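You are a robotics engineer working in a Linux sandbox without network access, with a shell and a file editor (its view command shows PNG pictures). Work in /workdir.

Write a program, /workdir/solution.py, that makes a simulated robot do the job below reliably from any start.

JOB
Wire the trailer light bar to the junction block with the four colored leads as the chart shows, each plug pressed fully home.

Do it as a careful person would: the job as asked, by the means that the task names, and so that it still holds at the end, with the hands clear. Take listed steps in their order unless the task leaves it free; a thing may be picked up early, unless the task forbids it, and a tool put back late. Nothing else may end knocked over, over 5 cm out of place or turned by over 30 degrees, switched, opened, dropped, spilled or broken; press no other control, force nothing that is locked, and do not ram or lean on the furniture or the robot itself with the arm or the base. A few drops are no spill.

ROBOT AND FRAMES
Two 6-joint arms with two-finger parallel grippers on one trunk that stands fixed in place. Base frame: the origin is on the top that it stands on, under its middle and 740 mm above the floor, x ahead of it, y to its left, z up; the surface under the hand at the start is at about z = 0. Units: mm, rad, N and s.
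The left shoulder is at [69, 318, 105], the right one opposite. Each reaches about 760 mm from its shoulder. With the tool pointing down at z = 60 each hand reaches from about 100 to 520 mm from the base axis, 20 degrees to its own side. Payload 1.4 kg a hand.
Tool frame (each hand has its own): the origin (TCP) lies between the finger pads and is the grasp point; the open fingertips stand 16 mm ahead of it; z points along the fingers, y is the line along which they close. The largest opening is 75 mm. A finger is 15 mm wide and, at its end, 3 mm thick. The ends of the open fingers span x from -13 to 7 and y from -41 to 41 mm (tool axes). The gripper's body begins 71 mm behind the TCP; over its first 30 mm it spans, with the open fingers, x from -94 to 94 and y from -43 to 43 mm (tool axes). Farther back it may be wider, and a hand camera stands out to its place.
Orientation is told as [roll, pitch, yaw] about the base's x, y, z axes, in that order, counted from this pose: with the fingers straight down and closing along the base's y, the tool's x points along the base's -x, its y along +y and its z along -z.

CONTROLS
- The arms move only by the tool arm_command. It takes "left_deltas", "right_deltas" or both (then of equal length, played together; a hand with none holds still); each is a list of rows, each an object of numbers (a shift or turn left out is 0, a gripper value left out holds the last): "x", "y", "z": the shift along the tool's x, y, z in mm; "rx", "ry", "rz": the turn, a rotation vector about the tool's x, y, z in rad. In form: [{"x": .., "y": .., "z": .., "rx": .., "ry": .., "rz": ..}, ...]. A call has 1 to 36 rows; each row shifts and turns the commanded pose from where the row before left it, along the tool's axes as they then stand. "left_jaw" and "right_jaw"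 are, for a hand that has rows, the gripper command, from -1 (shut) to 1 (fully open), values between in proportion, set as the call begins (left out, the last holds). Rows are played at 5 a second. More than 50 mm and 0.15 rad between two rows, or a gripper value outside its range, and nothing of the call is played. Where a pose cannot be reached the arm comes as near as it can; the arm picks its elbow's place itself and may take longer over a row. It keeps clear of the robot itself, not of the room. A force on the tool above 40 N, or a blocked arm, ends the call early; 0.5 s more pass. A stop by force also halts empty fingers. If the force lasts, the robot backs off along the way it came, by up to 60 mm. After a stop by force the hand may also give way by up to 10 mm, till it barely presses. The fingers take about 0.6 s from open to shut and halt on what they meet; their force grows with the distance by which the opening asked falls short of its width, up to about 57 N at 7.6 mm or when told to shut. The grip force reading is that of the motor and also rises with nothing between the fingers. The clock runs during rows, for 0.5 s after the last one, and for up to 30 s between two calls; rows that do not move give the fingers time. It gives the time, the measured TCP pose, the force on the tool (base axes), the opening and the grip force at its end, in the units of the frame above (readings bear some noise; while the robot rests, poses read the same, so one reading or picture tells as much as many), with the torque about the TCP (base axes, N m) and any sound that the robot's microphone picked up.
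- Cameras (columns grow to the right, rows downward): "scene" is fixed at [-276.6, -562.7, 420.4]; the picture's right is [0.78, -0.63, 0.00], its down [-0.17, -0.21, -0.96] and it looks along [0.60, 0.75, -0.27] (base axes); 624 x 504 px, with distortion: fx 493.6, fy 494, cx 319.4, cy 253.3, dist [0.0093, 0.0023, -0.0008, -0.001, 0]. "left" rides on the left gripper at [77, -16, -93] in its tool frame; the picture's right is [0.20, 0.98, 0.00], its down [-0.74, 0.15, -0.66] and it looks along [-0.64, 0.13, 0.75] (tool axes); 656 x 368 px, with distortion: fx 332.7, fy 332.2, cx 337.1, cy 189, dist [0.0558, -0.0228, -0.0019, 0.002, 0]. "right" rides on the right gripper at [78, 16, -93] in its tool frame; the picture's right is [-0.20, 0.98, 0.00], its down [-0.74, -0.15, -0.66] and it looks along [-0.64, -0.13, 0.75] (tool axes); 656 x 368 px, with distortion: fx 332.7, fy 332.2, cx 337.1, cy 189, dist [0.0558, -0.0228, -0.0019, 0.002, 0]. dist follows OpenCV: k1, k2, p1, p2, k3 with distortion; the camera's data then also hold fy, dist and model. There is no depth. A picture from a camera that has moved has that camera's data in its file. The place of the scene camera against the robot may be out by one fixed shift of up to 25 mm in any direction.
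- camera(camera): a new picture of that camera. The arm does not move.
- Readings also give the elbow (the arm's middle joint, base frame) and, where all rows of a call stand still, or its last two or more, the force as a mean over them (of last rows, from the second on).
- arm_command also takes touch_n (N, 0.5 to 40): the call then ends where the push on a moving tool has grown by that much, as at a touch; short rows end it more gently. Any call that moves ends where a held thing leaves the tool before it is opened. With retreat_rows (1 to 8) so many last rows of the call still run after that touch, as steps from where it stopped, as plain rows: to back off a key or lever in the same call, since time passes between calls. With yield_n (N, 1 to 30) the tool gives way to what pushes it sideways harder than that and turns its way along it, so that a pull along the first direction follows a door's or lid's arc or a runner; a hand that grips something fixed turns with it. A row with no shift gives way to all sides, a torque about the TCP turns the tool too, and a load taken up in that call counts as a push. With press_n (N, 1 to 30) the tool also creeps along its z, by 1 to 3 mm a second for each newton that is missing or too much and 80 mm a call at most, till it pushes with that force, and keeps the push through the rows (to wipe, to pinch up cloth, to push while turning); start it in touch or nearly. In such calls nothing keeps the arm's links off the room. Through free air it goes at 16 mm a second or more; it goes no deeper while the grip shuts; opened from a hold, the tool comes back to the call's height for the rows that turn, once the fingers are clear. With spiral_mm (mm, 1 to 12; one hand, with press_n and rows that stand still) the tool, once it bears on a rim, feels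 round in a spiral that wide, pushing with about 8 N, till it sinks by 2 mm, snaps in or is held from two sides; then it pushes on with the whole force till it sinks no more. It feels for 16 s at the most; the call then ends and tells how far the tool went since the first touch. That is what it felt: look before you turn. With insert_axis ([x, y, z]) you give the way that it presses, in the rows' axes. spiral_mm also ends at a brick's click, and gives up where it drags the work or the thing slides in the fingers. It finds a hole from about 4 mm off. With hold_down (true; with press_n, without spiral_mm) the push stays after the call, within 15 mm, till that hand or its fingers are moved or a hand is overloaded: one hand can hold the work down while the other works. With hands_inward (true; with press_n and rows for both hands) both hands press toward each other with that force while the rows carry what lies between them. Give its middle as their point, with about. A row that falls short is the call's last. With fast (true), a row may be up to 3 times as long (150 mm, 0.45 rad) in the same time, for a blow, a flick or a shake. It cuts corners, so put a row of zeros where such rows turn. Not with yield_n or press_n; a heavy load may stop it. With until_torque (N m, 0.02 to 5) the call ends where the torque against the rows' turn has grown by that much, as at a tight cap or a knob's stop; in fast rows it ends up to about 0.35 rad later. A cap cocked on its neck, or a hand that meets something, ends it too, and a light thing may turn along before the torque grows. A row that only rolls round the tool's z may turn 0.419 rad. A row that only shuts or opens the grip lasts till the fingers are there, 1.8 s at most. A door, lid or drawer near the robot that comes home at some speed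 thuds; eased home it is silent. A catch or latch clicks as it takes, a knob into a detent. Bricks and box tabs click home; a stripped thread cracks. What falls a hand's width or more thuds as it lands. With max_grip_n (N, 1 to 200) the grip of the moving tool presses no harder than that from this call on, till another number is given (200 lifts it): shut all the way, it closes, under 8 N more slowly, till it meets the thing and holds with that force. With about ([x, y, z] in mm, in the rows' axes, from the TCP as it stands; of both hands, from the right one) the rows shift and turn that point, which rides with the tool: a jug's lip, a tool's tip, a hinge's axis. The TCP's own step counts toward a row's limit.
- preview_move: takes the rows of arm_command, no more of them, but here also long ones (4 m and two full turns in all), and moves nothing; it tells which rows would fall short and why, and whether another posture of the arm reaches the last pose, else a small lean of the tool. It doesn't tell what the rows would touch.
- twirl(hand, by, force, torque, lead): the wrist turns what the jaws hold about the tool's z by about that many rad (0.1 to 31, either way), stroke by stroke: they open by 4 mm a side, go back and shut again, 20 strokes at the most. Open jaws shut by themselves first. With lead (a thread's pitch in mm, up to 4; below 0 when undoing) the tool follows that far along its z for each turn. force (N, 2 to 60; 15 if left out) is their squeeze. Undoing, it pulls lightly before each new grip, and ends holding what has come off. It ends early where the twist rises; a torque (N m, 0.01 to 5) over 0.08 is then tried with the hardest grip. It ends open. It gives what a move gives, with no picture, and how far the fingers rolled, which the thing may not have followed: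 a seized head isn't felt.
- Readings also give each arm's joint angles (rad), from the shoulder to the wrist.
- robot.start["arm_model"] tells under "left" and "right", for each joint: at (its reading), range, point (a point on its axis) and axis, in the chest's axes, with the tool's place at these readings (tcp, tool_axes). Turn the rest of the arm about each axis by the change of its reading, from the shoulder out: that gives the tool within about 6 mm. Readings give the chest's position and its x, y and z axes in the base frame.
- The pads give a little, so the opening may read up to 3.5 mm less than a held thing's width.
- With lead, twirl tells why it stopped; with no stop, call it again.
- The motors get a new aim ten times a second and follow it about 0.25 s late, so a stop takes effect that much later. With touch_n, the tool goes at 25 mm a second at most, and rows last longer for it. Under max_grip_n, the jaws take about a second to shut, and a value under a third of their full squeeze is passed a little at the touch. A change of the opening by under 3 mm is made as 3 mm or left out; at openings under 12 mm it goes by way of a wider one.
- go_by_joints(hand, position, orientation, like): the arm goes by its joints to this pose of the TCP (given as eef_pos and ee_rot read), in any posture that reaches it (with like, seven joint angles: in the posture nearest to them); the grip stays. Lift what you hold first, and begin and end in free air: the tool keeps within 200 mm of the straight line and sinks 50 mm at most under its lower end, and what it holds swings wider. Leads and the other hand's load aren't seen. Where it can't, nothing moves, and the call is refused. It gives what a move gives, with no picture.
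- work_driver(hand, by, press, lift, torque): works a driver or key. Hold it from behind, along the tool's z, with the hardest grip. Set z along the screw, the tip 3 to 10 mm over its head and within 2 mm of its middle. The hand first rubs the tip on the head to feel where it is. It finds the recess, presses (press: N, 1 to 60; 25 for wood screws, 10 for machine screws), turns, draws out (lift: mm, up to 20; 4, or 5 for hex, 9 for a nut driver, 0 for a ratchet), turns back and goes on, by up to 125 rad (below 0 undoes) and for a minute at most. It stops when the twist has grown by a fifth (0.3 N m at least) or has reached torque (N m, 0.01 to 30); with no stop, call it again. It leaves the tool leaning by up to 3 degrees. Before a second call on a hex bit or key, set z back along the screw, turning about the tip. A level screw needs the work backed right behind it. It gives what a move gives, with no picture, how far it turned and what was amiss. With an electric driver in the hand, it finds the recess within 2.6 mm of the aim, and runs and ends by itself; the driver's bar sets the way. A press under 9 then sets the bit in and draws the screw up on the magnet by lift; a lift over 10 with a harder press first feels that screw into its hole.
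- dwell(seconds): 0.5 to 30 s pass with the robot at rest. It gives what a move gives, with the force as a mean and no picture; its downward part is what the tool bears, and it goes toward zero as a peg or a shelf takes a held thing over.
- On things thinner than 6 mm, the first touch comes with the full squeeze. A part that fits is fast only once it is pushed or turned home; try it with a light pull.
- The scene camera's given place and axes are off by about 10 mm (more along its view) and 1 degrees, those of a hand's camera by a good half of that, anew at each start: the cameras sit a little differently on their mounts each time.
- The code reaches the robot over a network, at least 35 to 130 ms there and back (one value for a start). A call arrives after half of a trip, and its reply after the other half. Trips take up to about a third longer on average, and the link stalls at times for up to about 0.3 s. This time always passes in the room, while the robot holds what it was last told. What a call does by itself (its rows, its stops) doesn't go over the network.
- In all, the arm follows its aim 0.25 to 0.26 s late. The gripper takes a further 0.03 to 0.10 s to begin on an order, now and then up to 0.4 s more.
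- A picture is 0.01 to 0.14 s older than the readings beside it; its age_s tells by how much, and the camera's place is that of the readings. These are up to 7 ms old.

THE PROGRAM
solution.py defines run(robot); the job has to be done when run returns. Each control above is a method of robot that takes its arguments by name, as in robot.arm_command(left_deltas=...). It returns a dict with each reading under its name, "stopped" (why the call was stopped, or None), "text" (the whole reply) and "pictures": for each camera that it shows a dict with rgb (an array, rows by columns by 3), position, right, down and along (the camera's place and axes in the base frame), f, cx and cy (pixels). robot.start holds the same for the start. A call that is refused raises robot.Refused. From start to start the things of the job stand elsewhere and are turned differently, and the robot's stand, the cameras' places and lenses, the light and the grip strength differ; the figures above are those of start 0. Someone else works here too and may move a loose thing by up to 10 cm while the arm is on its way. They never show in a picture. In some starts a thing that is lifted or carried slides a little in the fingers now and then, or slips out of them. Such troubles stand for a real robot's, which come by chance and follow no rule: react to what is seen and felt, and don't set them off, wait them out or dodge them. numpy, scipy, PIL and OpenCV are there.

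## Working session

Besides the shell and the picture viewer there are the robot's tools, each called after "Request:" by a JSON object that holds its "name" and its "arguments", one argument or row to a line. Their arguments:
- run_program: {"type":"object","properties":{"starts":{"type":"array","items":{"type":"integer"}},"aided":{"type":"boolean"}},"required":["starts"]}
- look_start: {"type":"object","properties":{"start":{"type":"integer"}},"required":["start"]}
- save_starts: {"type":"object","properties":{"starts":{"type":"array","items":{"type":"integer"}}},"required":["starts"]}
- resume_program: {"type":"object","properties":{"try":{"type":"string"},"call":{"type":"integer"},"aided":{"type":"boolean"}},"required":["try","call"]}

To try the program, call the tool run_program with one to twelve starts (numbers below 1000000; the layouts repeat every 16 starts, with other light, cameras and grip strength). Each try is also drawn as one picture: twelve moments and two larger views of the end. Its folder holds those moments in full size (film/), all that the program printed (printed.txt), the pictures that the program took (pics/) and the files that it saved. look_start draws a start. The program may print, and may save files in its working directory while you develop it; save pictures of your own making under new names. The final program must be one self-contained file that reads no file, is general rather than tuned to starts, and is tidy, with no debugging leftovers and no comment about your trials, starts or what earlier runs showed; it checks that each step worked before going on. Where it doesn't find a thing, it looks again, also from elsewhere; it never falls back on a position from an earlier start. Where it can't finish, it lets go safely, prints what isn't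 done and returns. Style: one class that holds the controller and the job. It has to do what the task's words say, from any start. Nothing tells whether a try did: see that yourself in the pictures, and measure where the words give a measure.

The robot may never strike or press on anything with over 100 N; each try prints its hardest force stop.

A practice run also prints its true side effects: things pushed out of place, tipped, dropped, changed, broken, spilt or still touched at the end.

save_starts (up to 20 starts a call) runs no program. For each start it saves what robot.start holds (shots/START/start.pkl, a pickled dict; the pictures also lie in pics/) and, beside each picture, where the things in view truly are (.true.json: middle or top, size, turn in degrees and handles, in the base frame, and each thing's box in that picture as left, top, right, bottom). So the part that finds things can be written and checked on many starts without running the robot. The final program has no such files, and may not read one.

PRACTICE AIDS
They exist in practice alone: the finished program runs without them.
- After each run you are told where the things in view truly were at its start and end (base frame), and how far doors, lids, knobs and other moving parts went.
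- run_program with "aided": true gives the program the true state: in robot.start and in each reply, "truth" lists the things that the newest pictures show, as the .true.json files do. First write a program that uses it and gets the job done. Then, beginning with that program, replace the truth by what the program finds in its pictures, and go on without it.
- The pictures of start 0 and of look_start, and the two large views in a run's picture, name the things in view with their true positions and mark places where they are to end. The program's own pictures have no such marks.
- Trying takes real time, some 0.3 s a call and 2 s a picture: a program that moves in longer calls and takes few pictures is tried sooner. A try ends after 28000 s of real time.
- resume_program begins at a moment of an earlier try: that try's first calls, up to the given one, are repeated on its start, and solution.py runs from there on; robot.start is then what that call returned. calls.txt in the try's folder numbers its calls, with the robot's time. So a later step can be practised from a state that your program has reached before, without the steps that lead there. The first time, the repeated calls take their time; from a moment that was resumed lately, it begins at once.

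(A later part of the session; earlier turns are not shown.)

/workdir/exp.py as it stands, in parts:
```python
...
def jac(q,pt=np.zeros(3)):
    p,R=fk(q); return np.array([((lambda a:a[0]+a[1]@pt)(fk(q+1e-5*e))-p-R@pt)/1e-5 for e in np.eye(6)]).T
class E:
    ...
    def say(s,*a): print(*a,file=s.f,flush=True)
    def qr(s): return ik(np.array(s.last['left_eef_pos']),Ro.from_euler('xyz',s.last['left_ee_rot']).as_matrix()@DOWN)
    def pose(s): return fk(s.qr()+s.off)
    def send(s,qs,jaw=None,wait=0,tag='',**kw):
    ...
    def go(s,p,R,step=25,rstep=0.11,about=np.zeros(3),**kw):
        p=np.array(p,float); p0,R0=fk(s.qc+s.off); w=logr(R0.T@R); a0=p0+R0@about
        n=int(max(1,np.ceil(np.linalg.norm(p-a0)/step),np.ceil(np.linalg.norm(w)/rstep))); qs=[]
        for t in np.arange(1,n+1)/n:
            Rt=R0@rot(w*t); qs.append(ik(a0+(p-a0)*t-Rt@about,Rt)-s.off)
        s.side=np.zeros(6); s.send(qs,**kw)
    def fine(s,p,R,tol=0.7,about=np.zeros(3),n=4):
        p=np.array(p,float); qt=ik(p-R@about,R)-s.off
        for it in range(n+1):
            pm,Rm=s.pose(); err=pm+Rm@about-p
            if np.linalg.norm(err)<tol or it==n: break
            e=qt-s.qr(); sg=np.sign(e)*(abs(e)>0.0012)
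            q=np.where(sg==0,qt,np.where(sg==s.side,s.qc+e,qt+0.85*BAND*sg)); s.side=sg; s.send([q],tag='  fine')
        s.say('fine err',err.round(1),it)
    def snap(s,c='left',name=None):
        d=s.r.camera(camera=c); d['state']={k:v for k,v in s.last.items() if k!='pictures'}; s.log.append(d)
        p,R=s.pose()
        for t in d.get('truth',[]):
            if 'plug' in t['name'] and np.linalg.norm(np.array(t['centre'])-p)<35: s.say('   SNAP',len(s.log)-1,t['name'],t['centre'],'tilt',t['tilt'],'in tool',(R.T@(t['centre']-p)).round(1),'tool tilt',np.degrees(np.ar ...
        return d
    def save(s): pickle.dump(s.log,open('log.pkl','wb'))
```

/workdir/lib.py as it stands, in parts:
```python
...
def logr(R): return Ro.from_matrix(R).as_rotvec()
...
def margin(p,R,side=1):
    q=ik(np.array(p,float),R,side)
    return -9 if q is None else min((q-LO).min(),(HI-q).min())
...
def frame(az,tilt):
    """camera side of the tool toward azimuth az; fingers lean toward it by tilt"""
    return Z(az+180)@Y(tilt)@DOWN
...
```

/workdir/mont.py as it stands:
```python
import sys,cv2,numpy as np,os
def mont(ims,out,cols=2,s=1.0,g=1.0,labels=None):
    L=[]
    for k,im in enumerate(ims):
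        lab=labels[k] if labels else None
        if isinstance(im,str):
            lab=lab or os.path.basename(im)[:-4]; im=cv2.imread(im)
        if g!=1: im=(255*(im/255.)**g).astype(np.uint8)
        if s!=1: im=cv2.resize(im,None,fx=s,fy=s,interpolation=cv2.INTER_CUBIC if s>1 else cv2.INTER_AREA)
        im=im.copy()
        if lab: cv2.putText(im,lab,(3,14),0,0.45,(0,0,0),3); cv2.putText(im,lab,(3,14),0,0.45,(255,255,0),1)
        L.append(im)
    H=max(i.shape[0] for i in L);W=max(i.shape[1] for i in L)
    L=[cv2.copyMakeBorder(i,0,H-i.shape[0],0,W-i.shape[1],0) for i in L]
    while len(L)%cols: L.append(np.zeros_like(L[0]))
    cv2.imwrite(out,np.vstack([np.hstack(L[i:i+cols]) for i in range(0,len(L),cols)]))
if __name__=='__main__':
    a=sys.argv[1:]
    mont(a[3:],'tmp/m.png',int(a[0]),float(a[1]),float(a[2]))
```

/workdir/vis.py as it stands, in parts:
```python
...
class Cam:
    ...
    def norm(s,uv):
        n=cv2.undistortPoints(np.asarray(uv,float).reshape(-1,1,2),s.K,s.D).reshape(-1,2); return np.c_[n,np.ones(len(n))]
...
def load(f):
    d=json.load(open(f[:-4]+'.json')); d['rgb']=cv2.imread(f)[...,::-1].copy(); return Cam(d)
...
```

```bash
cd /workdir; R=$(ls -d runs/* | tail -1); cat $R/log.txt | cut -c1-220; python3 mont.py 3 0.66 0.8 $(ls $R/pics/*.png | grep -v 000_)
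```

```text
 t 2.2 p [294.1 380.2 107.8] lag [-10. -14.   9.   7.  -7.  -1.] F [3.5, 0.6, 2.0] o 29.6 0.0 
 t 4.6 p [276.1 426.7  50.7] lag [ -4.   7.   7.  -6. -10.   4.] F [1.4, 1.3, -0.2] o 29.6 0.1 
  fine t 5.4 p [274.9 426.1  38. ] lag [ -2.   5.   8. -10. -10.   9.] F [1.2, 0.1, 1.0] o 29.6 0.0 
  fine t 6.2 p [276.6 425.4  37.4] lag [  2.  -9.  -2.  -6. -11.   5.] F [0.6, 0.7, 0.2] o 29.6 0.1 
  fine t 7.0 p [276.3 426.2  37.5] lag [-4. -2. -8.  9. -2. -7.] F [-0.1, -0.3, -0.5] o 29.6 0.0 
  fine t 7.8 p [276.5 425.8  38.4] lag [-0. -7. -2. 12. -6. -8.] F [1.9, 1.0, -0.7] o 29.6 0.0 
fine err [ 0.2 -0.1 -0. ] 4
   SNAP 0 yellow bullet plug [276.0, 423.0, 7.0] tilt 90 in tool [-13.2   0.4  28.6] tool tilt 29.9
down t 9.4 p [276.8 426.7  19. ] lag [  1.  29.  13. -32.   1.   0.] F [1.6, 3.1, 6.9] o 29.6 0.0 
   SNAP 1 yellow bullet plug [276.0, 423.0, 7.0] tilt 90 in tool [-2.7  0.8 12.2] tool tilt 29.6
grip t 12.5 p [274.8 425.1  18.9] lag [ -0.  27.  11. -39.  -3.   1.] F [-0.9, 1.6, 5.7] o 13.7 6.4 
   SNAP 2 yellow bullet plug [267.0, 422.0, 7.0] tilt 90 in tool [-2.9  7.6 12. ] tool tilt 29.9
lift t 13.8 p [276.4 432.1  58.5] lag [ -7.  -5. -18.  16.   3.  -9.] F [0.0, -1.5, -1.6] o 13.7 6.9 
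   SNAP 3 yellow bullet plug [269.0, 429.0, 46.0] tilt 91 in tool [-3.3  7.2 12.6] tool tilt 30.5
 t 16.1 p [235.3 403.5  78.4] lag [ 8. -6.  6. -5. 13.  8.] F [1.2, 0.8, 0.0] o 13.7 7.3 
  fine t 16.9 p [234.1 403.2  57.9] lag [ 6. 12.  5. -8. 11. 12.] F [-0.5, 1.0, 1.8] o 13.7 6.4 
  fine t 17.7 p [233.9 402.9  56.7] lag [  9.   8. -10.  -2.  16.  14.] F [-2.0, -0.4, -1.1] o 13.7 6.1 
  fine t 18.5 p [235.1 404.1  58.2] lag [  3.  -3. -13.  -5.   7.   1.] F [1.5, 1.2, 0.3] o 13.7 6.4 
fine err [0.1 0.3 0.2] 3
   SNAP 4 yellow bullet plug [227.0, 407.0, 51.0] tilt 48 in tool [-0.9  8.1  7.7] tool tilt 15.6
push t 20.0 p [237.7 395.6  58.9] lag [-0. -7.  8.  4. -2. -2.] F [1.4, 0.3, 1.0] o 13.7 6.5 
   SNAP 5 yellow bullet plug [230.0, 399.0, 51.0] tilt 49 in tool [-1.3  7.8  8.5] tool tilt 15.2
push t 21.1 p [237.8 388.8  58.2] lag [  2. -10.   8.   6.   0.   2.] F [0.9, 2.0, -0.6] o 13.7 6.6 
   SNAP 6 yellow bullet plug [230.0, 392.0, 51.0] tilt 49 in tool [-1.2  7.9  7.8] tool tilt 15.1
push t 22.2 p [238.7 381.1  57.9] lag [  3. -10.   7.  10.   6.   3.] F [1.4, 1.2, -0.2] o 13.7 6.7 
   SNAP 7 yellow bullet plug [231.0, 384.0, 50.0] tilt 49 in tool [-0.8  7.8  8.4] tool tilt 14.8
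push t 23.3 p [238.7 379.3  59. ] lag [  5.  -8.   9.  12. -10.   2.] F [1.4, 2.5, 0.4] o 13.7 6.5 
   SNAP 8 yellow bullet plug [230.0, 383.0, 52.0] tilt 48 in tool [-1.7  8.7  7.7] tool tilt 15.8
push t 24.2 p [238.6 378.4  59.1] lag [  6.  -8.   9.  16. -25.   2.] F [0.6, 2.8, 1.0] o 13.7 6.6 
   SNAP 9 yellow bullet plug [230.0, 383.0, 52.0] tilt 47 in tool [-2.4  8.6  8.1] tool tilt 16.7
push t 25.1 p [238.7 377.6  59.2] lag [  8.  -9.   9.  21. -41.   3.] F [0.7, 4.7, 0.4] o 13.7 6.0 
   SNAP 10 yellow bullet plug [231.0, 383.0, 52.0] tilt 46 in tool [-3.1  7.6  8.5] tool tilt 17.6
push t 26.0 p [238.9 377.   59.5] lag [  9. -10.  10.  23. -54.   3.] F [1.1, 5.4, 1.6] o 13.7 6.2 
   SNAP 11 yellow bullet plug [231.0, 383.0, 53.0] tilt 45 in tool [-3.8  7.8  8.1] tool tilt 18.4
 t 27.1 p [234.5 392.1  66. ] lag [-15.   7. -13.   6. -12. -20.] F [-1.3, -1.6, -1.0] o 13.7 6.9 
   SNAP 12 yellow bullet plug [227.0, 395.0, 58.0] tilt 48 in tool [-0.7  7.5  8.5] tool tilt 15.6
   SNAP 13 yellow bullet plug [227.0, 395.0, 58.0] tilt 48 in tool [-0.7  7.5  8.5] tool tilt 15.6
```

View /workdir/tmp/m.png

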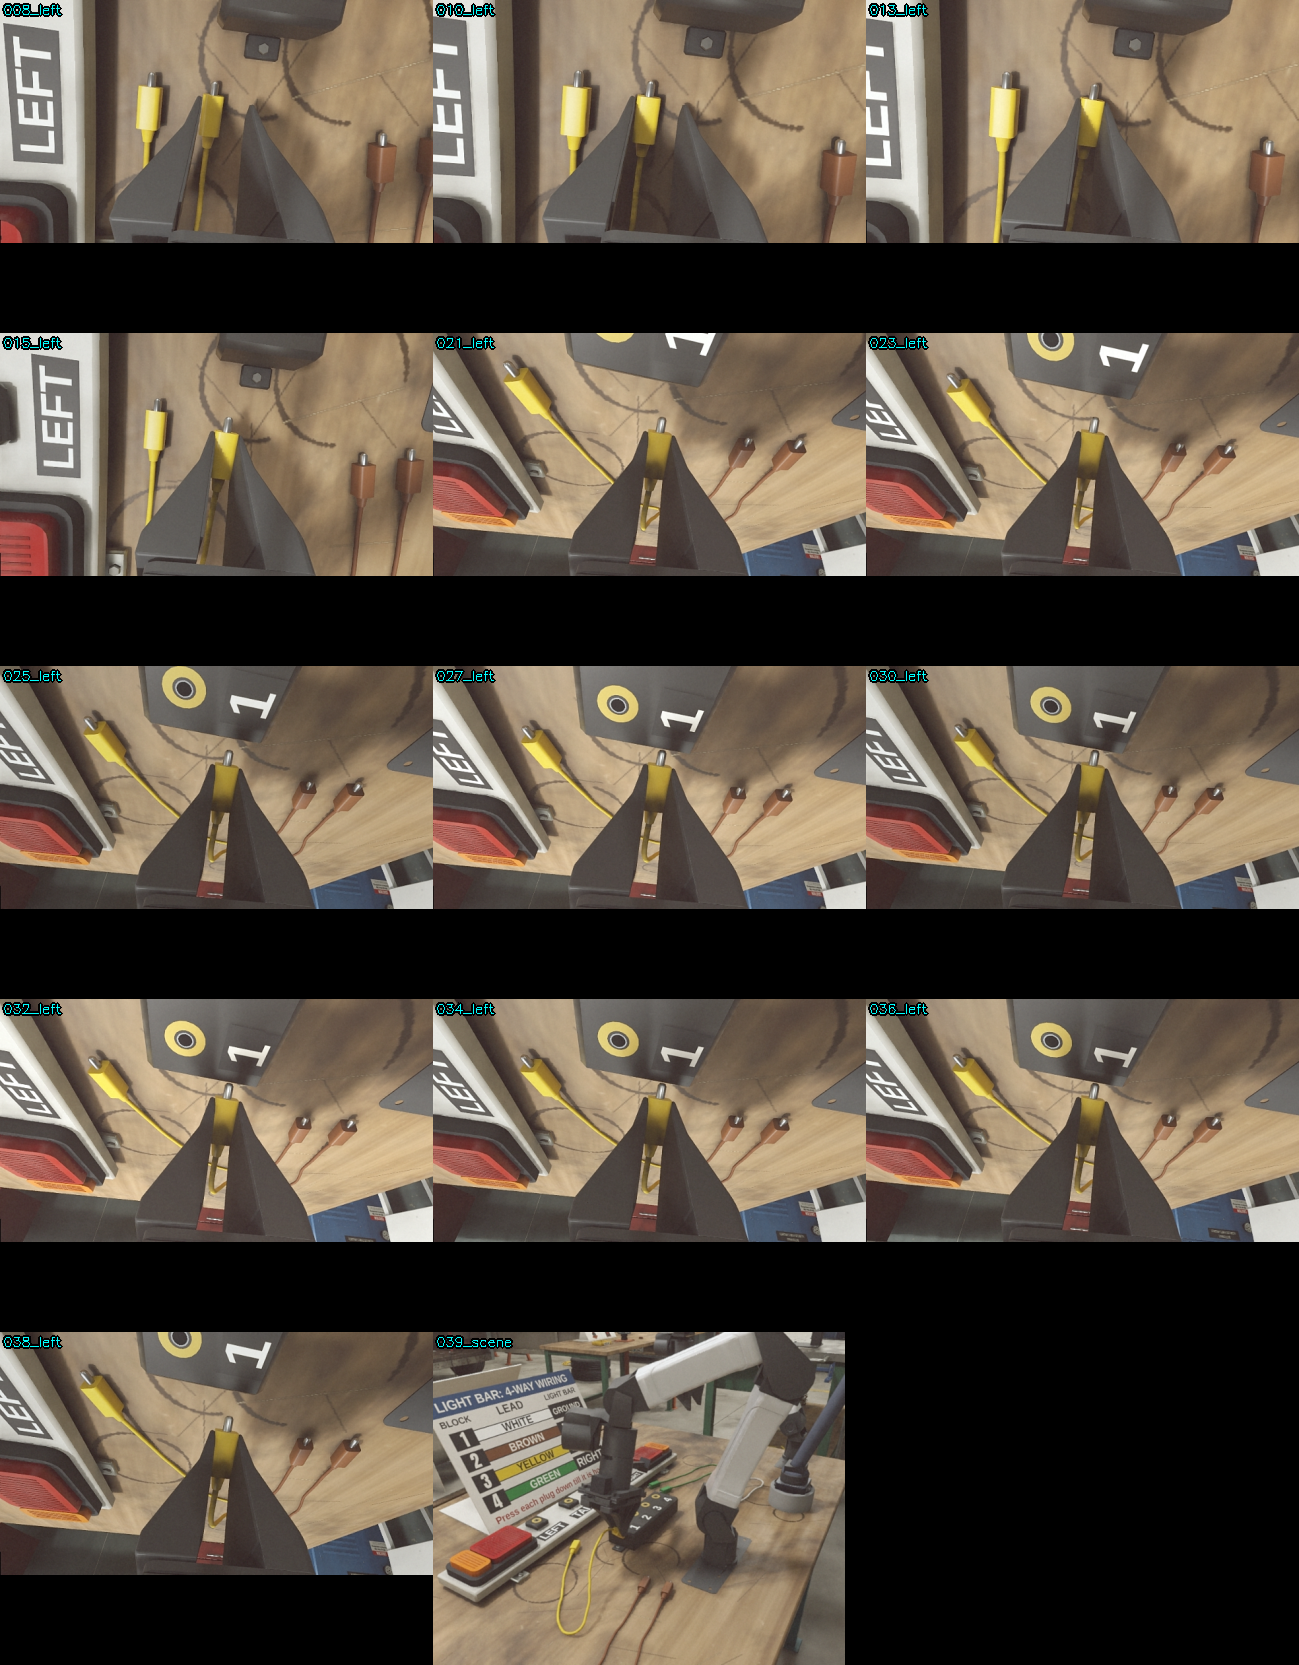

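```bash
cd /workdir; cat >> exp.py <<'EOF'
def pick5(e,back=5,force=12,tilt=30):
    G=np.array([1.,0,8])
    R=frame(-88,tilt); c=np.array([283,424+back,7.])
    e.go([290,380,110],frame(-140,10),jaw=30)
    e.go(c+[0,0,35],R,about=G); e.fine(c+[0,0,25],R,about=G,tol=1.5)
    e.go(c+[0,0,-2],R,about=G,step=8,tag='down')
    e.send([e.qc],wait=5,jaw=0,max_grip_n=force,tag='grip')
    e.go(c+[0,10,50],R,about=G,tag='lift'); e.snap()
    return G
EOF
cat > solution.py <<'EOF'
import sys; sys.path.insert(0,'/workdir')
from exp import *
def run(robot):
    e=E(robot,[0,0,-0.005,-0.022,-0.001,-0.078])
    G=pick5(e,back=8)
    R=frame(-90,-15)
    e.go([245,405,70],R,about=G); e.fine([245,400,48],R,about=G,tol=1.5); e.snap()
    e.send([e.qc],wait=5,jaw=0,max_grip_n=2,tag='loosen'); e.snap()
    for y in (388,381,376,372,368,364,360,356):
        e.go([245,y,48],R,about=G,step=4,tag='push'); e.snap()
    e.send([e.qc],wait=5,jaw=0,max_grip_n=30,tag='tight'); e.snap()
    e.go([245,395,60],R,about=G); e.snap(); e.snap('scene')
    e.save()
EOF
cat > last.sh <<'EOF'
R=$(ls -d /workdir/runs/* | tail -1); echo $R; grep -v '^  fine' $R/log.txt | cut -c1-${1:-220}
EOF
chmod +x last.sh
```

```text
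(no output)
```

Request:
{"name": "run_program", "arguments": {
  "starts": [5],
  "aided": true
}}

```text
start 5: the program ran to its end; ended at 29 s after 34 calls; force stops 0; side effects: bar lead yellow a is still touched; bar lead yellow is still touched; picture: runs/008_start5/film.png
truly, at the start (base frame, mm): white lamp lead middle [120.0, 7.0, 3.0]; brown lamp lead middle [96.0, 572.0, 3.0]; brown bullet plug middle [99.0, 439.0, 7.0], turned 161.0 degrees; brown bullet plug middle [141.0, 447.0, 7.0], turned 53.0 degrees; yellow lamp lead middle [300.0, 553.0, 3.0]; yellow bullet plug middle [276.0, 423.0, 7.0], turned 125.0 degrees; yellow bullet plug middle [318.0, 422.0, 7.0], turned 152.0 degrees; green lamp lead middle [265.0, -27.0, 3.0]; green bullet plug middle [284.0, 104.0, 7.0], turned 144.0 degrees; green bullet plug middle [324.0, 91.0, 7.0], turned 13.0 degrees; light bar chart middle [583.0, 257.0, 133.0], turned -94.0 degrees
truly, at the end (base frame, mm): white lamp lead middle [120.0, 7.0, 3.0]; brown lamp lead middle [96.0, 572.0, 3.0]; brown bullet plug middle [99.0, 439.0, 7.0], turned 161.0 degrees; brown bullet plug middle [141.0, 447.0, 7.0], turned 53.0 degrees; yellow lamp lead middle [216.0, 493.0, 32.0]; yellow bullet plug middle [237.0, 397.0, 48.0], turned -91.0 degrees; yellow bullet plug middle [327.0, 414.0, 8.0], turned 41.0 degrees; green lamp lead middle [265.0, -27.0, 3.0]; green bullet plug middle [284.0, 104.0, 7.0], turned 144.0 degrees; green bullet plug middle [324.0, 91.0, 7.0], turned 13.0 degrees; light bar chart middle [583.0, 257.0, 133.0], turned -94.0 degrees
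```

```bash
cd /workdir; ./last.sh
```

```text
/workdir/runs/008_start5
 t 2.2 p [293.5 381.1 107.9] lag [-7. -8.  5. 11. -7.  2.] F [3.1, 0.4, 2.1] o 29.6 0.0 
 t 4.6 p [282.4 438.   50.1] lag [-2.  8.  4. -1. -9. 12.] F [0.5, 0.3, 0.0] o 29.6 0.1 
fine err [-1.1 -0.  -0.4] 1
down t 6.8 p [282.8 437.5  18.8] lag [ -1.  19.   9. -21.  -4.   0.] F [-0.4, 0.5, 5.4] o 29.6 0.1 
grip t 9.6 p [281.8 436.9  18.8] lag [  2.  14.  10. -28.  -1.   1.] F [-0.3, 0.4, 4.5] o 13.7 11.1 
lift t 10.8 p [284.  443.9  59.3] lag [ -6.  -9. -11.  10.   7. -11.] F [0.3, -1.3, -1.6] o 13.7 11.5 
   SNAP 0 yellow bullet plug [277.0, 429.0, 47.0] tilt 93 in tool [ 6.3  7.5 18.1] tool tilt 30.7
 t 13.1 p [245.5 403.6  79.1] lag [ 3. -6.  9. -8.  7.  5.] F [0.7, 1.5, 0.7] o 13.7 11.6 
fine err [-0.   0.1 -0.4] 2
   SNAP 1 yellow bullet plug [237.0, 394.0, 40.0] tilt 48 in tool [ 8.9  8.  13.7] tool tilt 15.2
loosen t 16.6 p [245.  398.9  55.5] lag [  3.   1.  12. -15.   9.  -2.] F [-0.3, 0.6, 1.5] o 13.7 6.3 
   SNAP 2 yellow bullet plug [237.0, 394.0, 40.0] tilt 48 in tool [ 8.8  8.  13.6] tool tilt 15.2
push t 18.1 p [246.5 387.8  56.3] lag [ 1. -6.  5.  2. -0. -2.] F [0.3, 0.3, -0.8] o 13.7 6.1 
   SNAP 3 yellow bullet plug [239.0, 383.0, 41.0] tilt 48 in tool [ 8.6  7.6 13.5] tool tilt 15.0
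push t 19.2 p [247.4 386.2  57.3] lag [  8.  -8.  10.   9. -18.   5.] F [0.8, 3.0, 0.2] o 13.7 5.7 
   SNAP 4 yellow bullet plug [239.0, 383.0, 42.0] tilt 46 in tool [ 7.3  8.4 13.8] tool tilt 16.2
push t 20.2 p [247.9 384.8  57.7] lag [ 11. -10.  13.  14. -34.   7.] F [0.5, 3.8, 0.6] o 13.7 6.3 
   SNAP 5 yellow bullet plug [240.0, 382.0, 42.0] tilt 44 in tool [ 7.3  8.  14.2] tool tilt 17.1
push t 21.1 p [248.5 383.3  58.3] lag [ 11.  -7.  13.  18. -47.   6.] F [0.8, 4.3, 1.1] o 13.7 5.8 
   SNAP 6 yellow bullet plug [240.0, 382.0, 43.0] tilt 41 in tool [ 5.9  8.5 14.2] tool tilt 18.0
push t 22.5 p [249.4 380.1  58.6] lag [ 11.  -9.  15.  21. -50.  10.] F [0.5, 2.4, 1.7] o 13.7 4.3 
   SNAP 7 yellow bullet plug [241.0, 380.0, 43.0] tilt 35 in tool [ 4.9  8.5 14.8] tool tilt 18.2
push t 23.4 p [250.2 376.6  58.4] lag [ 13. -12.  16.  23. -49.  12.] F [1.9, 4.4, 1.3] o 14.1 5.3 
   SNAP 8 yellow bullet plug [242.0, 378.0, 42.0] tilt 28 in tool [ 3.7  8.3 16. ] tool tilt 18.2
push t 24.3 p [250.9 372.9  59. ] lag [ 12. -12.  18.  22. -53.   9.] F [1.6, 3.9, 1.2] o 14.1 5.2 
   SNAP 9 yellow bullet plug [243.0, 376.0, 42.0] tilt 19 in tool [ 2.4  8.  17. ] tool tilt 18.4
push t 25.2 p [251.2 367.1  59.1] lag [  6. -10.  18.  20. -50.   4.] F [0.5, 2.6, 1.9] o 14.1 5.4 
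   SNAP 10 yellow bullet plug [243.0, 374.0, 42.0] tilt 7 in tool [-1.3  8.4 18.3] tool tilt 18.2
tight t 27.1 p [251.  366.9  59.1] lag [  8.  -9.  17.  20. -48.   4.] F [1.7, 1.4, 0.6] o 13.3 28.2 
   SNAP 11 yellow bullet plug [243.0, 374.0, 42.0] tilt 6 in tool [-1.6  8.2 18.4] tool tilt 18.1
 t 28.4 p [244.6 393.8  66.1] lag [-5. -4. -5.  3. -7. -9.] F [0.6, -1.1, -0.2] o 13.3 28.0 
   SNAP 12 yellow bullet plug [237.0, 397.0, 48.0] tilt 10 in tool [ 1.6  7.5 18.4] tool tilt 15.2
   SNAP 13 yellow bullet plug [237.0, 397.0, 48.0] tilt 10 in tool [ 1.6  7.5 18.4] tool tilt 15.2
```

```bash
cd /workdir; cat >> exp.py <<'EOF'
def truth(e,d,name='yellow'):
    p,R=e.pose(); L=[t for t in d['truth'] if 'plug' in t['name'] and name in t['name']]
    return min(L,key=lambda t:np.linalg.norm(np.array(t['centre'])-p))
def pivot5(e,G):
    R=frame(-90,-15)
    e.go([245,405,70],R,about=G); e.fine([245,398,48],R,about=G,tol=1.5)
    e.send([e.qc],wait=3,jaw=0,max_grip_n=2,tag='loosen')
    e.go([245,356,48],R,about=G,step=4,tag='push'); e.snap()
    e.go([245,356,48],frame(-90,-5),about=G,step=4,rstep=0.03,tag='push'); e.snap()
    e.send([e.qc],wait=3,jaw=0,max_grip_n=200,tag='tight')
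    e.go([245,395,60],R,about=G); e.go([245,395,90],R,about=G)
EOF
cat > solution.py <<'EOF'
import sys; sys.path.insert(0,'/workdir')
from exp import *
def run(robot):
    e=E(robot,[0,0,-0.005,-0.022,-0.001,-0.078])
    G=pick5(e,back=5); pivot5(e,G)
    t=truth(e,e.snap()); a=t['tilt']+15; e.say('in hand',a,t)
    R=frame(-120,-a); S=np.array([258.8,339,40]); p=S+[8,0,24+8+15.]
    e.go(p+[0,0,10],R); 
    for k in range(3):
        e.fine(p,R); t=truth(e,e.snap()); e.say(t); p=p+S+[0,0,24+4]-t['centre']
    e.fine(p,R); e.snap(); data=[]
    for dz in (3,6,9):
        e.fine(p-[0,0,dz],R,n=1); e.snap()
    pt=R.T@[0,0,-20.]
    for F in (4,8,12,16,20,24,28,32):
        q=ik(p-[0,0,14],R)-e.off
        e.send([q+1000*jac(q,pt).T@[0,0,-F]/1e6/KP],wait=1,tag=f'press {F}'); e.snap(); data.append((e.qc,e.qr(),e.last['left_ft_force'],e.last['left_moment']))
    e.send([e.qr()],wait=1); e.send([e.qc],wait=3,jaw=26); e.snap()
    p,R=e.pose(); e.go(p+[0,0,60],R); e.snap();e.snap('scene')
    e.save(); pickle.dump(data,open('data.pkl','wb'))
EOF
```

```text
(no output)
```

Request:
{"name": "run_program", "arguments": {
  "starts": [5],
  "aided": true
}}

```text
start 5: the program crashed; ended at 48 s after 59 calls; force stops 0; side effects: bar lead yellow a is still touched; bar lead yellow is still touched; picture: runs/009_start5/film.png
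truly, at the start (base frame, mm): white lamp lead middle [120.0, 7.0, 3.0]; brown lamp lead middle [96.0, 572.0, 3.0]; brown bullet plug middle [99.0, 439.0, 7.0], turned 161.0 degrees; brown bullet plug middle [141.0, 447.0, 7.0], turned 53.0 degrees; yellow lamp lead middle [300.0, 553.0, 3.0]; yellow bullet plug middle [276.0, 423.0, 7.0], turned 125.0 degrees; yellow bullet plug middle [318.0, 422.0, 7.0], turned 152.0 degrees; green lamp lead middle [265.0, -27.0, 3.0]; green bullet plug middle [284.0, 104.0, 7.0], turned 144.0 degrees; green bullet plug middle [324.0, 91.0, 7.0], turned 13.0 degrees; light bar chart middle [583.0, 257.0, 133.0], turned -94.0 degrees
truly, at the end (base frame, mm): white lamp lead middle [120.0, 7.0, 3.0]; brown lamp lead middle [96.0, 572.0, 3.0]; brown bullet plug middle [99.0, 439.0, 7.0], turned 161.0 degrees; brown bullet plug middle [141.0, 447.0, 7.0], turned 53.0 degrees; yellow lamp lead middle [232.0, 446.0, 52.0]; yellow bullet plug middle [258.0, 339.0, 54.0], turned -121.0 degrees; yellow bullet plug middle [335.0, 410.0, 9.0], turned 33.0 degrees; green lamp lead middle [265.0, -27.0, 3.0]; green bullet plug middle [284.0, 104.0, 7.0], turned 144.0 degrees; green bullet plug middle [324.0, 91.0, 7.0], turned 13.0 degrees; light bar chart middle [583.0, 257.0, 133.0], turned -94.0 degrees
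Traceback (most recent call last):
  File "solution.py", line 18, in run
    e.send([e.qr()],wait=1); e.send([e.qc],wait=3,jaw=26); e.snap()
    ~~~~~~^^^^^^^^^^^^^^^^^
  File "/workdir/exp.py", line 16, in send
    s.last=s.r.arm_command(left_deltas=rows+[{'x':0}]*wait,**kw); s.qc=qs[-1]
           ~~~~~~~~~~~~~~~^^^^^^^^^^^^^^^^^^^^^^^^^^^^^^^^^^^^^^
Refused: row 1 steps farther than a row can; nothing moved
```

```bash
cd /workdir; ./last.sh 250 | tail -n +9;  R=$(ls -d runs/* | tail -1); python3 mont.py 2 1 0.8 $(ls $R/pics/*.png | grep -v 000_ | sed -n '4p;8p;11p;19p;21p;22p')
```

```text
 t 13.9 p [245.6 404.7  78.9] lag [10. -9. 11. -7. 10.  7.] F [1.0, 2.2, 1.7] o 13.7 11.7 
fine err [ 0.6 -0.2  0.2] 2
loosen t 17.5 p [245.3 396.3  55. ] lag [ -1.   7.  -2. -11.  -3.  -2.] F [0.0, 1.3, 0.0] o 13.7 6.1 
push t 20.4 p [249.9 371.8  59.8] lag [ 15.   4.   9.  30. -68.  16.] F [0.3, 3.5, 0.7] o 14.1 5.5 
   SNAP 1 yellow bullet plug [242.0, 377.0, 46.0] tilt 21 in tool [-0.4  8.1 14.7] tool tilt 19.5
push t 22.2 p [248.2 368.3  57.4] lag [ -2.  15.   0.  27. -61. -14.] F [-1.2, 1.1, -0.5] o 13.7 5.5 
   SNAP 2 yellow bullet plug [241.0, 375.0, 41.0] tilt 11 in tool [-4.1  7.4 17.2] tool tilt 9.2
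tight t 23.8 p [248.  368.4  57.3] lag [  3.  10.   3.  24. -55. -10.] F [-0.3, 1.6, 0.0] o 12.9 57.0 
 t 24.8 p [244.2 390.8  63.8] lag [ -4.  -8. -11.   4.   8. -11.] F [1.2, -0.9, -2.2] o 12.9 57.0 
 t 25.7 p [244.7 390.5  93.1] lag [ -6.  -5. -16.   8.   9. -11.] F [-0.4, -0.9, -1.6] o 12.9 57.0 
   SNAP 3 yellow bullet plug [237.0, 396.0, 78.0] tilt 6 in tool [-1.6  7.6 16. ] tool tilt 14.2
in hand 21 {'name': 'yellow bullet plug', 'centre': [237.0, 396.0, 78.0], 'size': [14.0, 14.0, 48.0], 'yaw': -91.0, 'tilt': 6, 'foot_top_z': [53.0, 102.0]}
 t 27.4 p [266.9 337.8  97.5] lag [  6.  -9.  10. -11.  13. -10.] F [1.1, 0.5, 0.6] o 12.9 57.3 
fine err [-0.2 -0.  -0.2] 2
   SNAP 4 yellow bullet plug [265.0, 346.0, 73.0] tilt 1 in tool [ 0.1  4.9 14.8] tool tilt 21.1
{'name': 'yellow bullet plug', 'centre': [265.0, 346.0, 73.0], 'size': [14.0, 14.0, 48.0], 'yaw': -121.0, 'tilt': 1, 'foot_top_z': [49.0, 97.0]}
fine err [-0.1  0.6  0. ] 1
   SNAP 5 yellow bullet plug [259.0, 340.0, 68.0] tilt 1 in tool [-0.2  5.  15.1] tool tilt 21.2
{'name': 'yellow bullet plug', 'centre': [259.0, 340.0, 68.0], 'size': [14.0, 14.0, 48.0], 'yaw': -121.0, 'tilt': 1, 'foot_top_z': [44.0, 92.0]}
fine err [ 0.1 -0.1  0.3] 4
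   SNAP 6 yellow bullet plug [259.0, 338.0, 69.0] tilt 1 in tool [-0.3  4.9 14.4] tool tilt 21.0
{'name': 'yellow bullet plug', 'centre': [259.0, 338.0, 69.0], 'size': [14.0, 14.0, 48.0], 'yaw': -120.0, 'tilt': 1, 'foot_top_z': [45.0, 93.0]}
fine err [-0.3  0.1 -0.4] 4
   SNAP 7 yellow bullet plug [258.0, 338.0, 67.0] tilt 1 in tool [ 0.9  4.5 14.2] tool tilt 20.9
fine err [ 1.1 -0.3  2.3] 1
   SNAP 8 yellow bullet plug [260.0, 339.0, 67.0] tilt 2 in tool [-0.4  4.9 14.5] tool tilt 21.5
fine err [-0.8  0.4  1.5] 1
   SNAP 9 yellow bullet plug [258.0, 339.0, 63.0] tilt 1 in tool [ 0.2  4.5 14.4] tool tilt 21.0
fine err [-0.4 -0.1  3.1] 1
   SNAP 10 yellow bullet plug [258.0, 339.0, 61.0] tilt 1 in tool [ 0.1  5.1 15. ] tool tilt 20.9
press 4 t 40.2 p [259.6 332.   73.3] lag [ -1.  12.  37. -21.  -7.   1.] F [0.4, 0.1, 9.7] o 12.9 57.0 
   SNAP 11 yellow bullet plug [258.0, 339.0, 60.0] tilt 1 in tool [-0.1  4.9 14.3] tool tilt 20.9
press 8 t 41.4 p [259.  332.2  72.7] lag [  1.  25.  46.  -9. -10.   1.] F [0.3, -1.1, 12.2] o 12.9 57.3 
   SNAP 12 yellow bullet plug [258.0, 339.0, 59.0] tilt 1 in tool [-0.1  4.3 14.7] tool tilt 21.0
press 12 t 42.4 p [258.9 331.9  71.8] lag [ -1.  33.  56.   3. -16.   1.] F [0.3, -1.0, 15.6] o 12.9 57.0 
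   SNAP 13 yellow bullet plug [258.0, 339.0, 59.0] tilt 1 in tool [-0.7  4.3 14. ] tool tilt 21.0
press 16 t 43.5 p [258.5 331.9  69.6] lag [ -0.  32.  68.  13. -22.  -2.] F [-0.7, -1.4, 16.6] o 12.9 56.6 
   SNAP 14 yellow bullet plug [258.0, 339.0, 58.0] tilt 1 in tool [-1.4  3.9 13. ] tool tilt 20.6
press 20 t 44.6 p [258.1 331.4  65.8] lag [ -4.  39.  68.  37. -28.  -1.] F [1.5, 0.7, 18.0] o 12.9 57.2 ['heard: snap']
   SNAP 15 yellow bullet plug [258.0, 339.0, 54.0] tilt 1 in tool [-1.9  3.7 13.4] tool tilt 20.6
press 24 t 45.7 p [257.3 331.7  65.2] lag [ -1.  52.  76.  49. -32.  -0.] F [0.4, -0.5, 21.3] o 12.9 57.1 
   SNAP 16 yellow bullet plug [258.0, 339.0, 54.0] tilt 1 in tool [-2.3  2.9 12.9] tool tilt 20.6
press 28 t 46.8 p [255.4 332.   63.5] lag [  1.  60.  84.  57. -38.  -1.] F [-0.4, -0.3, 24.1] o 12.9 56.8 
   SNAP 17 yellow bullet plug [258.0, 339.0, 54.0] tilt 1 in tool [-3.6  1.1 11.5] tool tilt 20.5
press 32 t 47.9 p [255.  332.   63.4] lag [  1.  67.  99.  63. -43.  -0.] F [-0.3, -0.6, 27.7] o 12.9 57.2 
   SNAP 18 yellow bullet plug [258.0, 339.0, 54.0] tilt 1 in tool [-3.8  0.7 11.5] tool tilt 20.3
```

View /workdir/tmp/m.png

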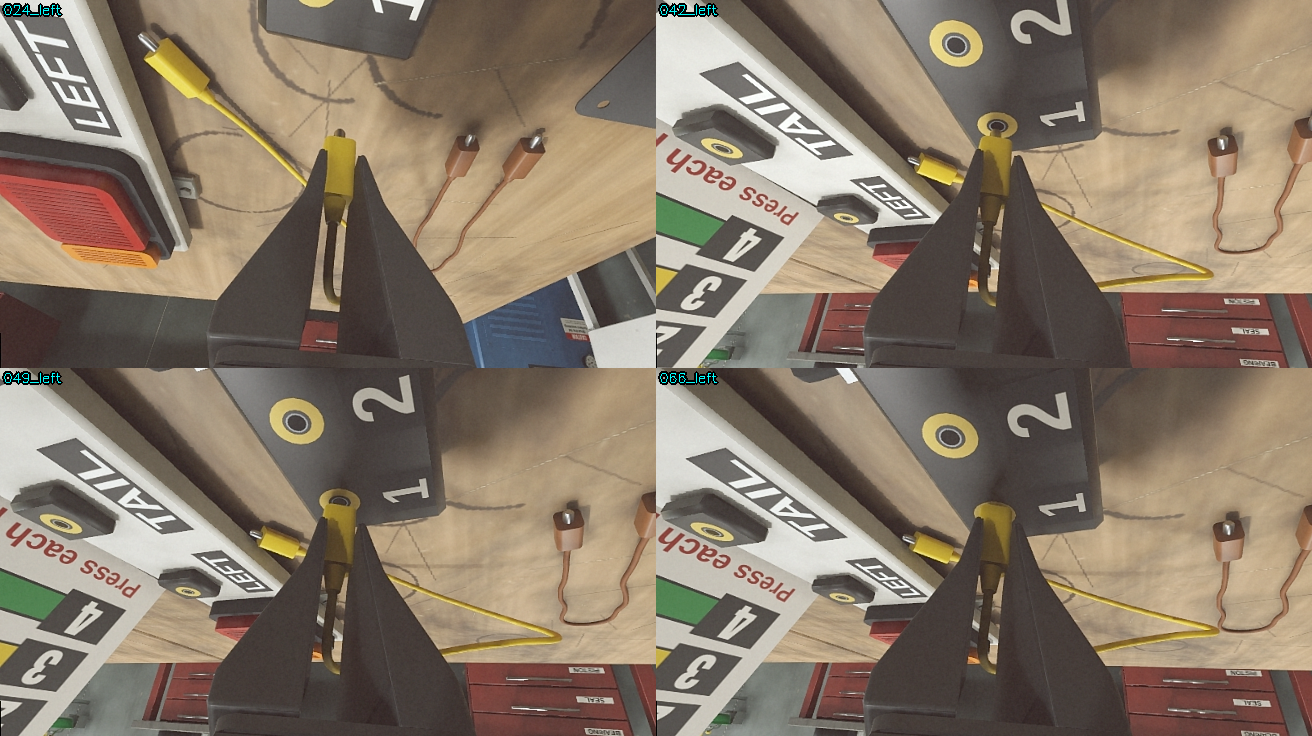

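```bash
cd /workdir; tail -4 runs/009_start5/calls.txt; cat > solution.py <<'EOF'
import sys; sys.path.insert(0,'/workdir')
from exp import *
def run(robot):
    e=E(robot,[0,0,-0.005,-0.022,-0.001,-0.078])
    D=pickle.load(open('/workdir/tmp/qc.pkl','rb')); e.qc=e.qr()+D
    q=e.qr(); e.send([e.qc+(q-e.qc)*t for t in (.25,.5,.75,1)],wait=1); e.send([e.qc],wait=3,jaw=26); e.snap()
    p,R=e.pose(); e.go(p+[0,0,60],R); e.snap();e.snap('scene')
    e.go([230,200,140],frame(-150,-10)); e.snap();e.snap('scene')
    e.save()
EOF
python3 -c "
import pickle,numpy as np
pickle.dump(np.array([1,67,99,63,-43,0])/1000,open('tmp/qc.pkl','wb'))"
```

```text
55 46.8 s arm_command
56 46.9 s camera
57 47.9 s arm_command
58 48.0 s camera
```

Request:
{"name": "resume_program", "arguments": {
  "try": "009_start5",
  "call": 58,
  "aided": true
}}

```text
start 5: the program ran to its end; ended at 55 s after 9 calls; force stops 0; side effects: none; picture: runs/010_start5/film.png
truly, at the start (base frame, mm): white lamp lead middle [120.0, 7.0, 3.0]; brown lamp lead middle [96.0, 572.0, 3.0]; brown bullet plug middle [99.0, 439.0, 7.0], turned 161.0 degrees; brown bullet plug middle [141.0, 447.0, 7.0], turned 53.0 degrees; yellow lamp lead middle [300.0, 553.0, 3.0]; yellow bullet plug middle [276.0, 423.0, 7.0], turned 125.0 degrees; yellow bullet plug middle [318.0, 422.0, 7.0], turned 152.0 degrees; green lamp lead middle [265.0, -27.0, 3.0]; green bullet plug middle [284.0, 104.0, 7.0], turned 144.0 degrees; green bullet plug middle [324.0, 91.0, 7.0], turned 13.0 degrees; light bar chart middle [583.0, 257.0, 133.0], turned -94.0 degrees
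truly, at the end (base frame, mm): white lamp lead middle [120.0, 7.0, 3.0]; brown lamp lead middle [96.0, 572.0, 3.0]; brown bullet plug middle [99.0, 439.0, 7.0], turned 161.0 degrees; brown bullet plug middle [141.0, 447.0, 7.0], turned 53.0 degrees; yellow lamp lead middle [219.0, 435.0, 37.0]; yellow bullet plug middle [258.0, 339.0, 54.0], turned -121.0 degrees; yellow bullet plug middle [335.0, 405.0, 7.0], turned 37.0 degrees; green lamp lead middle [265.0, -27.0, 3.0]; green bullet plug middle [284.0, 104.0, 7.0], turned 144.0 degrees; green bullet plug middle [324.0, 91.0, 7.0], turned 13.0 degrees; light bar chart middle [583.0, 257.0, 133.0], turned -94.0 degrees
```

```bash
cd /workdir; ./last.sh 250;  R=$(ls -d runs/* | tail -1); python3 mont.py 2 1 0.8 $(ls $R/pics/*.png | tail -4)
```

```text
/workdir/runs/010_start5
 t 49.6 p [259.2 332.3  67.8] lag [-1. 15.  4. 10. -2. -1.] F [-1.8, -0.1, 2.9] o 12.9 57.5 
 t 51.2 p [258.9 332.3  67.3] lag [-1. 12.  4.  9. -2. -1.] F [-1.2, -0.1, 0.4] o 25.9 0.1 
   SNAP 0 yellow bullet plug [258.0, 339.0, 54.0] tilt 1 in tool [-0.2  4.2 14.3] tool tilt 21.2
 t 52.5 p [257.  332.5 123.7] lag [  1.  -2. -12.   3.  -1.  -1.] F [-0.9, -0.1, -1.2] o 25.9 0.1 
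 t 54.5 p [230.  204.4 138.5] lag [ 17.   9. -12.   5.  -2.  10.] F [-1.7, 1.0, -1.7] o 25.9 0.1 
```

View /workdir/tmp/m.png

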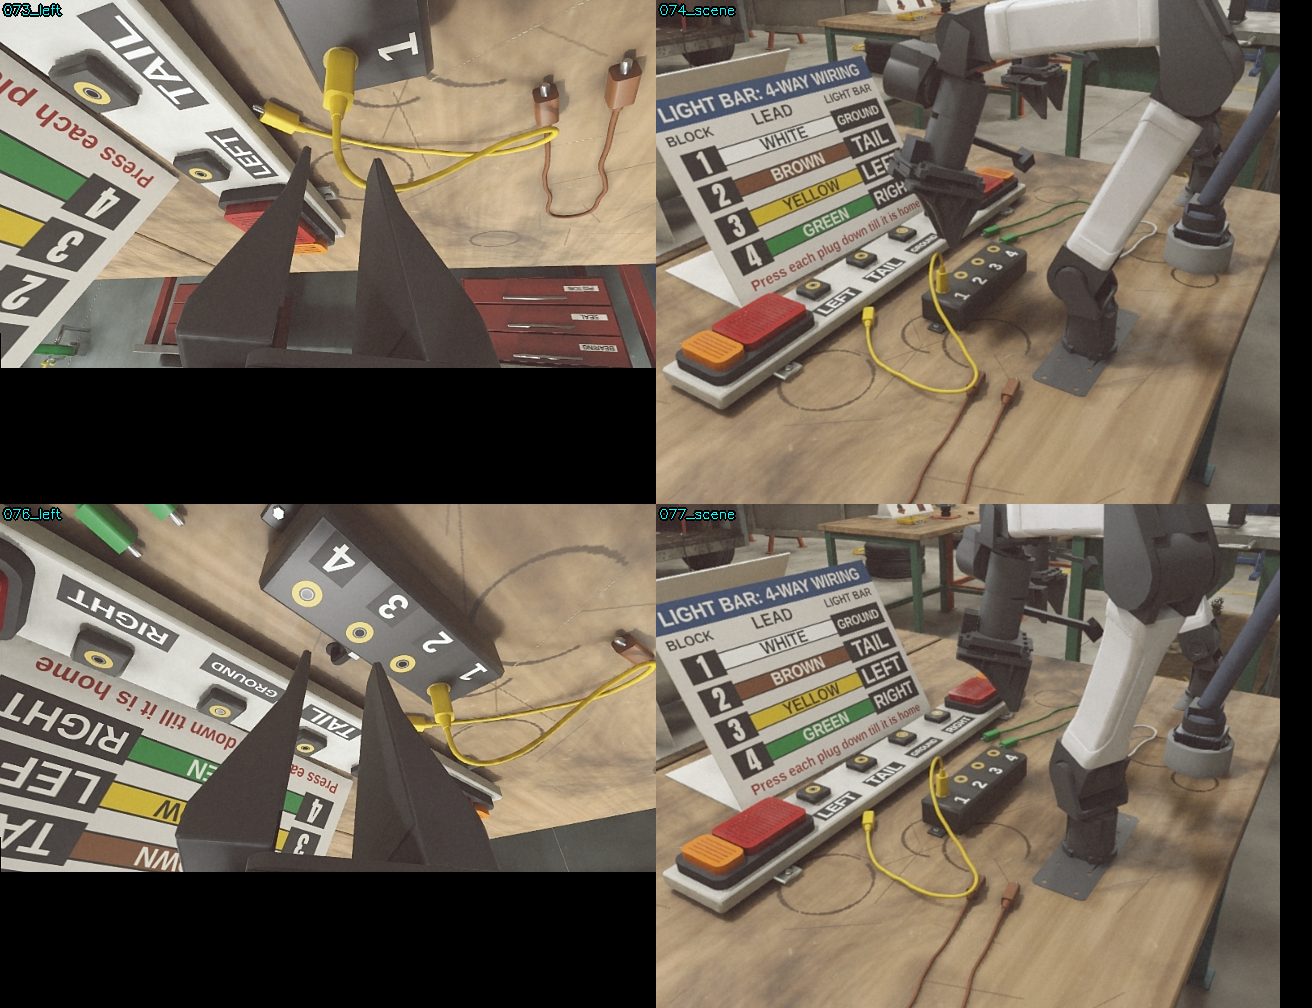

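```bash
cd /workdir; cat > solution.py <<'EOF'
import sys; sys.path.insert(0,'/workdir')
from exp import *
import re
def run(robot):
    e=E(robot,np.zeros(6)); rng=np.random.default_rng(0); out=[]
    e.go([350,300,100],DOWN,jaw=30)
    while len(out)<330:
        az=rng.uniform(-95,95); roll=rng.uniform(-100,100); tilt=rng.uniform(-35,35); z=rng.choice([18,18,60,90,130,160]); lean=rng.normal(0,5)
        R=frame(az+180+roll,tilt)@X(lean); u=np.array([np.cos(np.radians(az)),np.sin(np.radians(az)),0])
        P=[np.array([60,300,z])+u*r for r in np.arange(290,25,-10)]
        ok=[margin(p,R)>0.02 for p in P]
        n=len(P) if all(ok) else ok.index(False)
        if n<10: continue
        P=P[:n]; q0=e.qc; q1=ik(P[0],R); poses=[fk(q0+(q1-q0)*t) for t in np.linspace(0,1,9)[1:-1]]+[(p,R) for p in P]
        rows=[]; p0,R0=fk(e.qc)
        for p,Rr in poses:
            rows.append(dict(zip(('x','y','z','rx','ry','rz'),map(float,[*(R0.T@(p-p0)),*logr(R0.T@Rr)])))); p0,R0=p,Rr
        t=robot.preview_move(left_deltas=rows)['text']; out.append((poses,t)); e.say(len(poses),t[:200])
    pickle.dump(out,open('data.pkl','wb'))
EOF
```

```text
(no output)
```

Request:
{"name": "run_program", "arguments": {
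  "starts": [5]
}}

```text
start 5: the program ran to its end; ended at 32 s after 331 calls; force stops 0; side effects: none; picture: runs/011_start5/film.png
truly, at the start (base frame, mm): white lamp lead middle [120.0, 7.0, 3.0]; brown lamp lead middle [96.0, 572.0, 3.0]; brown bullet plug middle [99.0, 439.0, 7.0], turned 161.0 degrees; brown bullet plug middle [141.0, 447.0, 7.0], turned 53.0 degrees; yellow lamp lead middle [300.0, 553.0, 3.0]; yellow bullet plug middle [276.0, 423.0, 7.0], turned 125.0 degrees; yellow bullet plug middle [318.0, 422.0, 7.0], turned 152.0 degrees; green lamp lead middle [265.0, -27.0, 3.0]; green bullet plug middle [284.0, 104.0, 7.0], turned 144.0 degrees; green bullet plug middle [324.0, 91.0, 7.0], turned 13.0 degrees; light bar chart middle [583.0, 257.0, 133.0], turned -94.0 degrees
truly, at the end (base frame, mm): white lamp lead middle [120.0, 7.0, 3.0]; brown lamp lead middle [96.0, 572.0, 3.0]; brown bullet plug middle [99.0, 439.0, 7.0], turned 161.0 degrees; brown bullet plug middle [141.0, 447.0, 7.0], turned 53.0 degrees; yellow lamp lead middle [300.0, 553.0, 3.0]; yellow bullet plug middle [276.0, 423.0, 7.0], turned 125.0 degrees; yellow bullet plug middle [318.0, 422.0, 7.0], turned 152.0 degrees; green lamp lead middle [265.0, -27.0, 3.0]; green bullet plug middle [284.0, 104.0, 7.0], turned 144.0 degrees; green bullet plug middle [324.0, 91.0, 7.0], turned 13.0 degrees; light bar chart middle [583.0, 257.0, 133.0], turned -94.0 degrees
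```

```bash
cd /workdir; ./last.sh 170 | head -14; ./last.sh 400 | grep -o 'row [0-9]*: [^;]*' | sed 's/row [0-9]*: //' | sort | uniq -c
```

```text
/workdir/runs/011_start5
 t 1.2 p [351.5 298.2  99.8] lag [ -2. -16.  17. -12.   5.  -6.] F [2.5, -0.1, 1.1] o 29.6 0.0 
31 left hand would fall short: row 19, 20, 21, 22, 23, 24, 25, 26, 27, 28, 29, 30, 31 (row 19: the arm would meet the robot's body; short by 6.0 mm and 0.0 rad; no clear 
34 left hand would fall short: row 26, 27, 28, 29, 30, 31, 32, 33, 34 (row 26: the arm would meet the robot's body; short by 11.0 mm and 0.0 rad; no clear posture reaches
28 left hand would fall short: row 25, 26, 27, 28 (row 25: the arm would meet the robot's body; short by 12.0 mm and 0.0 rad; no clear posture reaches the last pose from 
31 left hand would fall short: row 17, 18, 19, 20, 21, 22, 23, 24, 25, 26, 27, 28, 29, 30, 31 (row 17: the arm would meet the robot's body; short by 4.0 mm and 0.0 rad; n
34 left hand would fall short: row 26, 27, 28, 29, 30, 31, 32, 33, 34 (row 26: the arm would meet the robot's body; short by 10.0 mm and 0.0 rad; no clear posture reaches
28 every row is in reach
32 left hand would fall short: row 29, 30, 31, 32 (row 29: the arm would meet the robot's body; short by 4.0 mm and 0.0 rad; no clear posture reaches the last pose from h
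34 left hand would fall short: row 26, 27, 28, 29, 30, 31, 32, 33, 34 (row 26: the arm would meet the robot's body; short by 7.0 mm and 0.0 rad; no clear posture reaches 
34 left hand would fall short: row 26, 27, 28, 29, 30, 31, 32, 33, 34 (row 26: the arm would meet the robot's body; short by 8.0 mm and 0.0 rad; no clear posture reaches 
34 left hand would fall short: row 27, 28, 29, 30, 31, 32, 33, 34 (row 27: the arm would meet the robot's body; short by 5.0 mm and 0.0 rad; no clear posture reaches the 
24 every row is in reach
29 every row is in reach
    243 the arm would meet the robot's body
```

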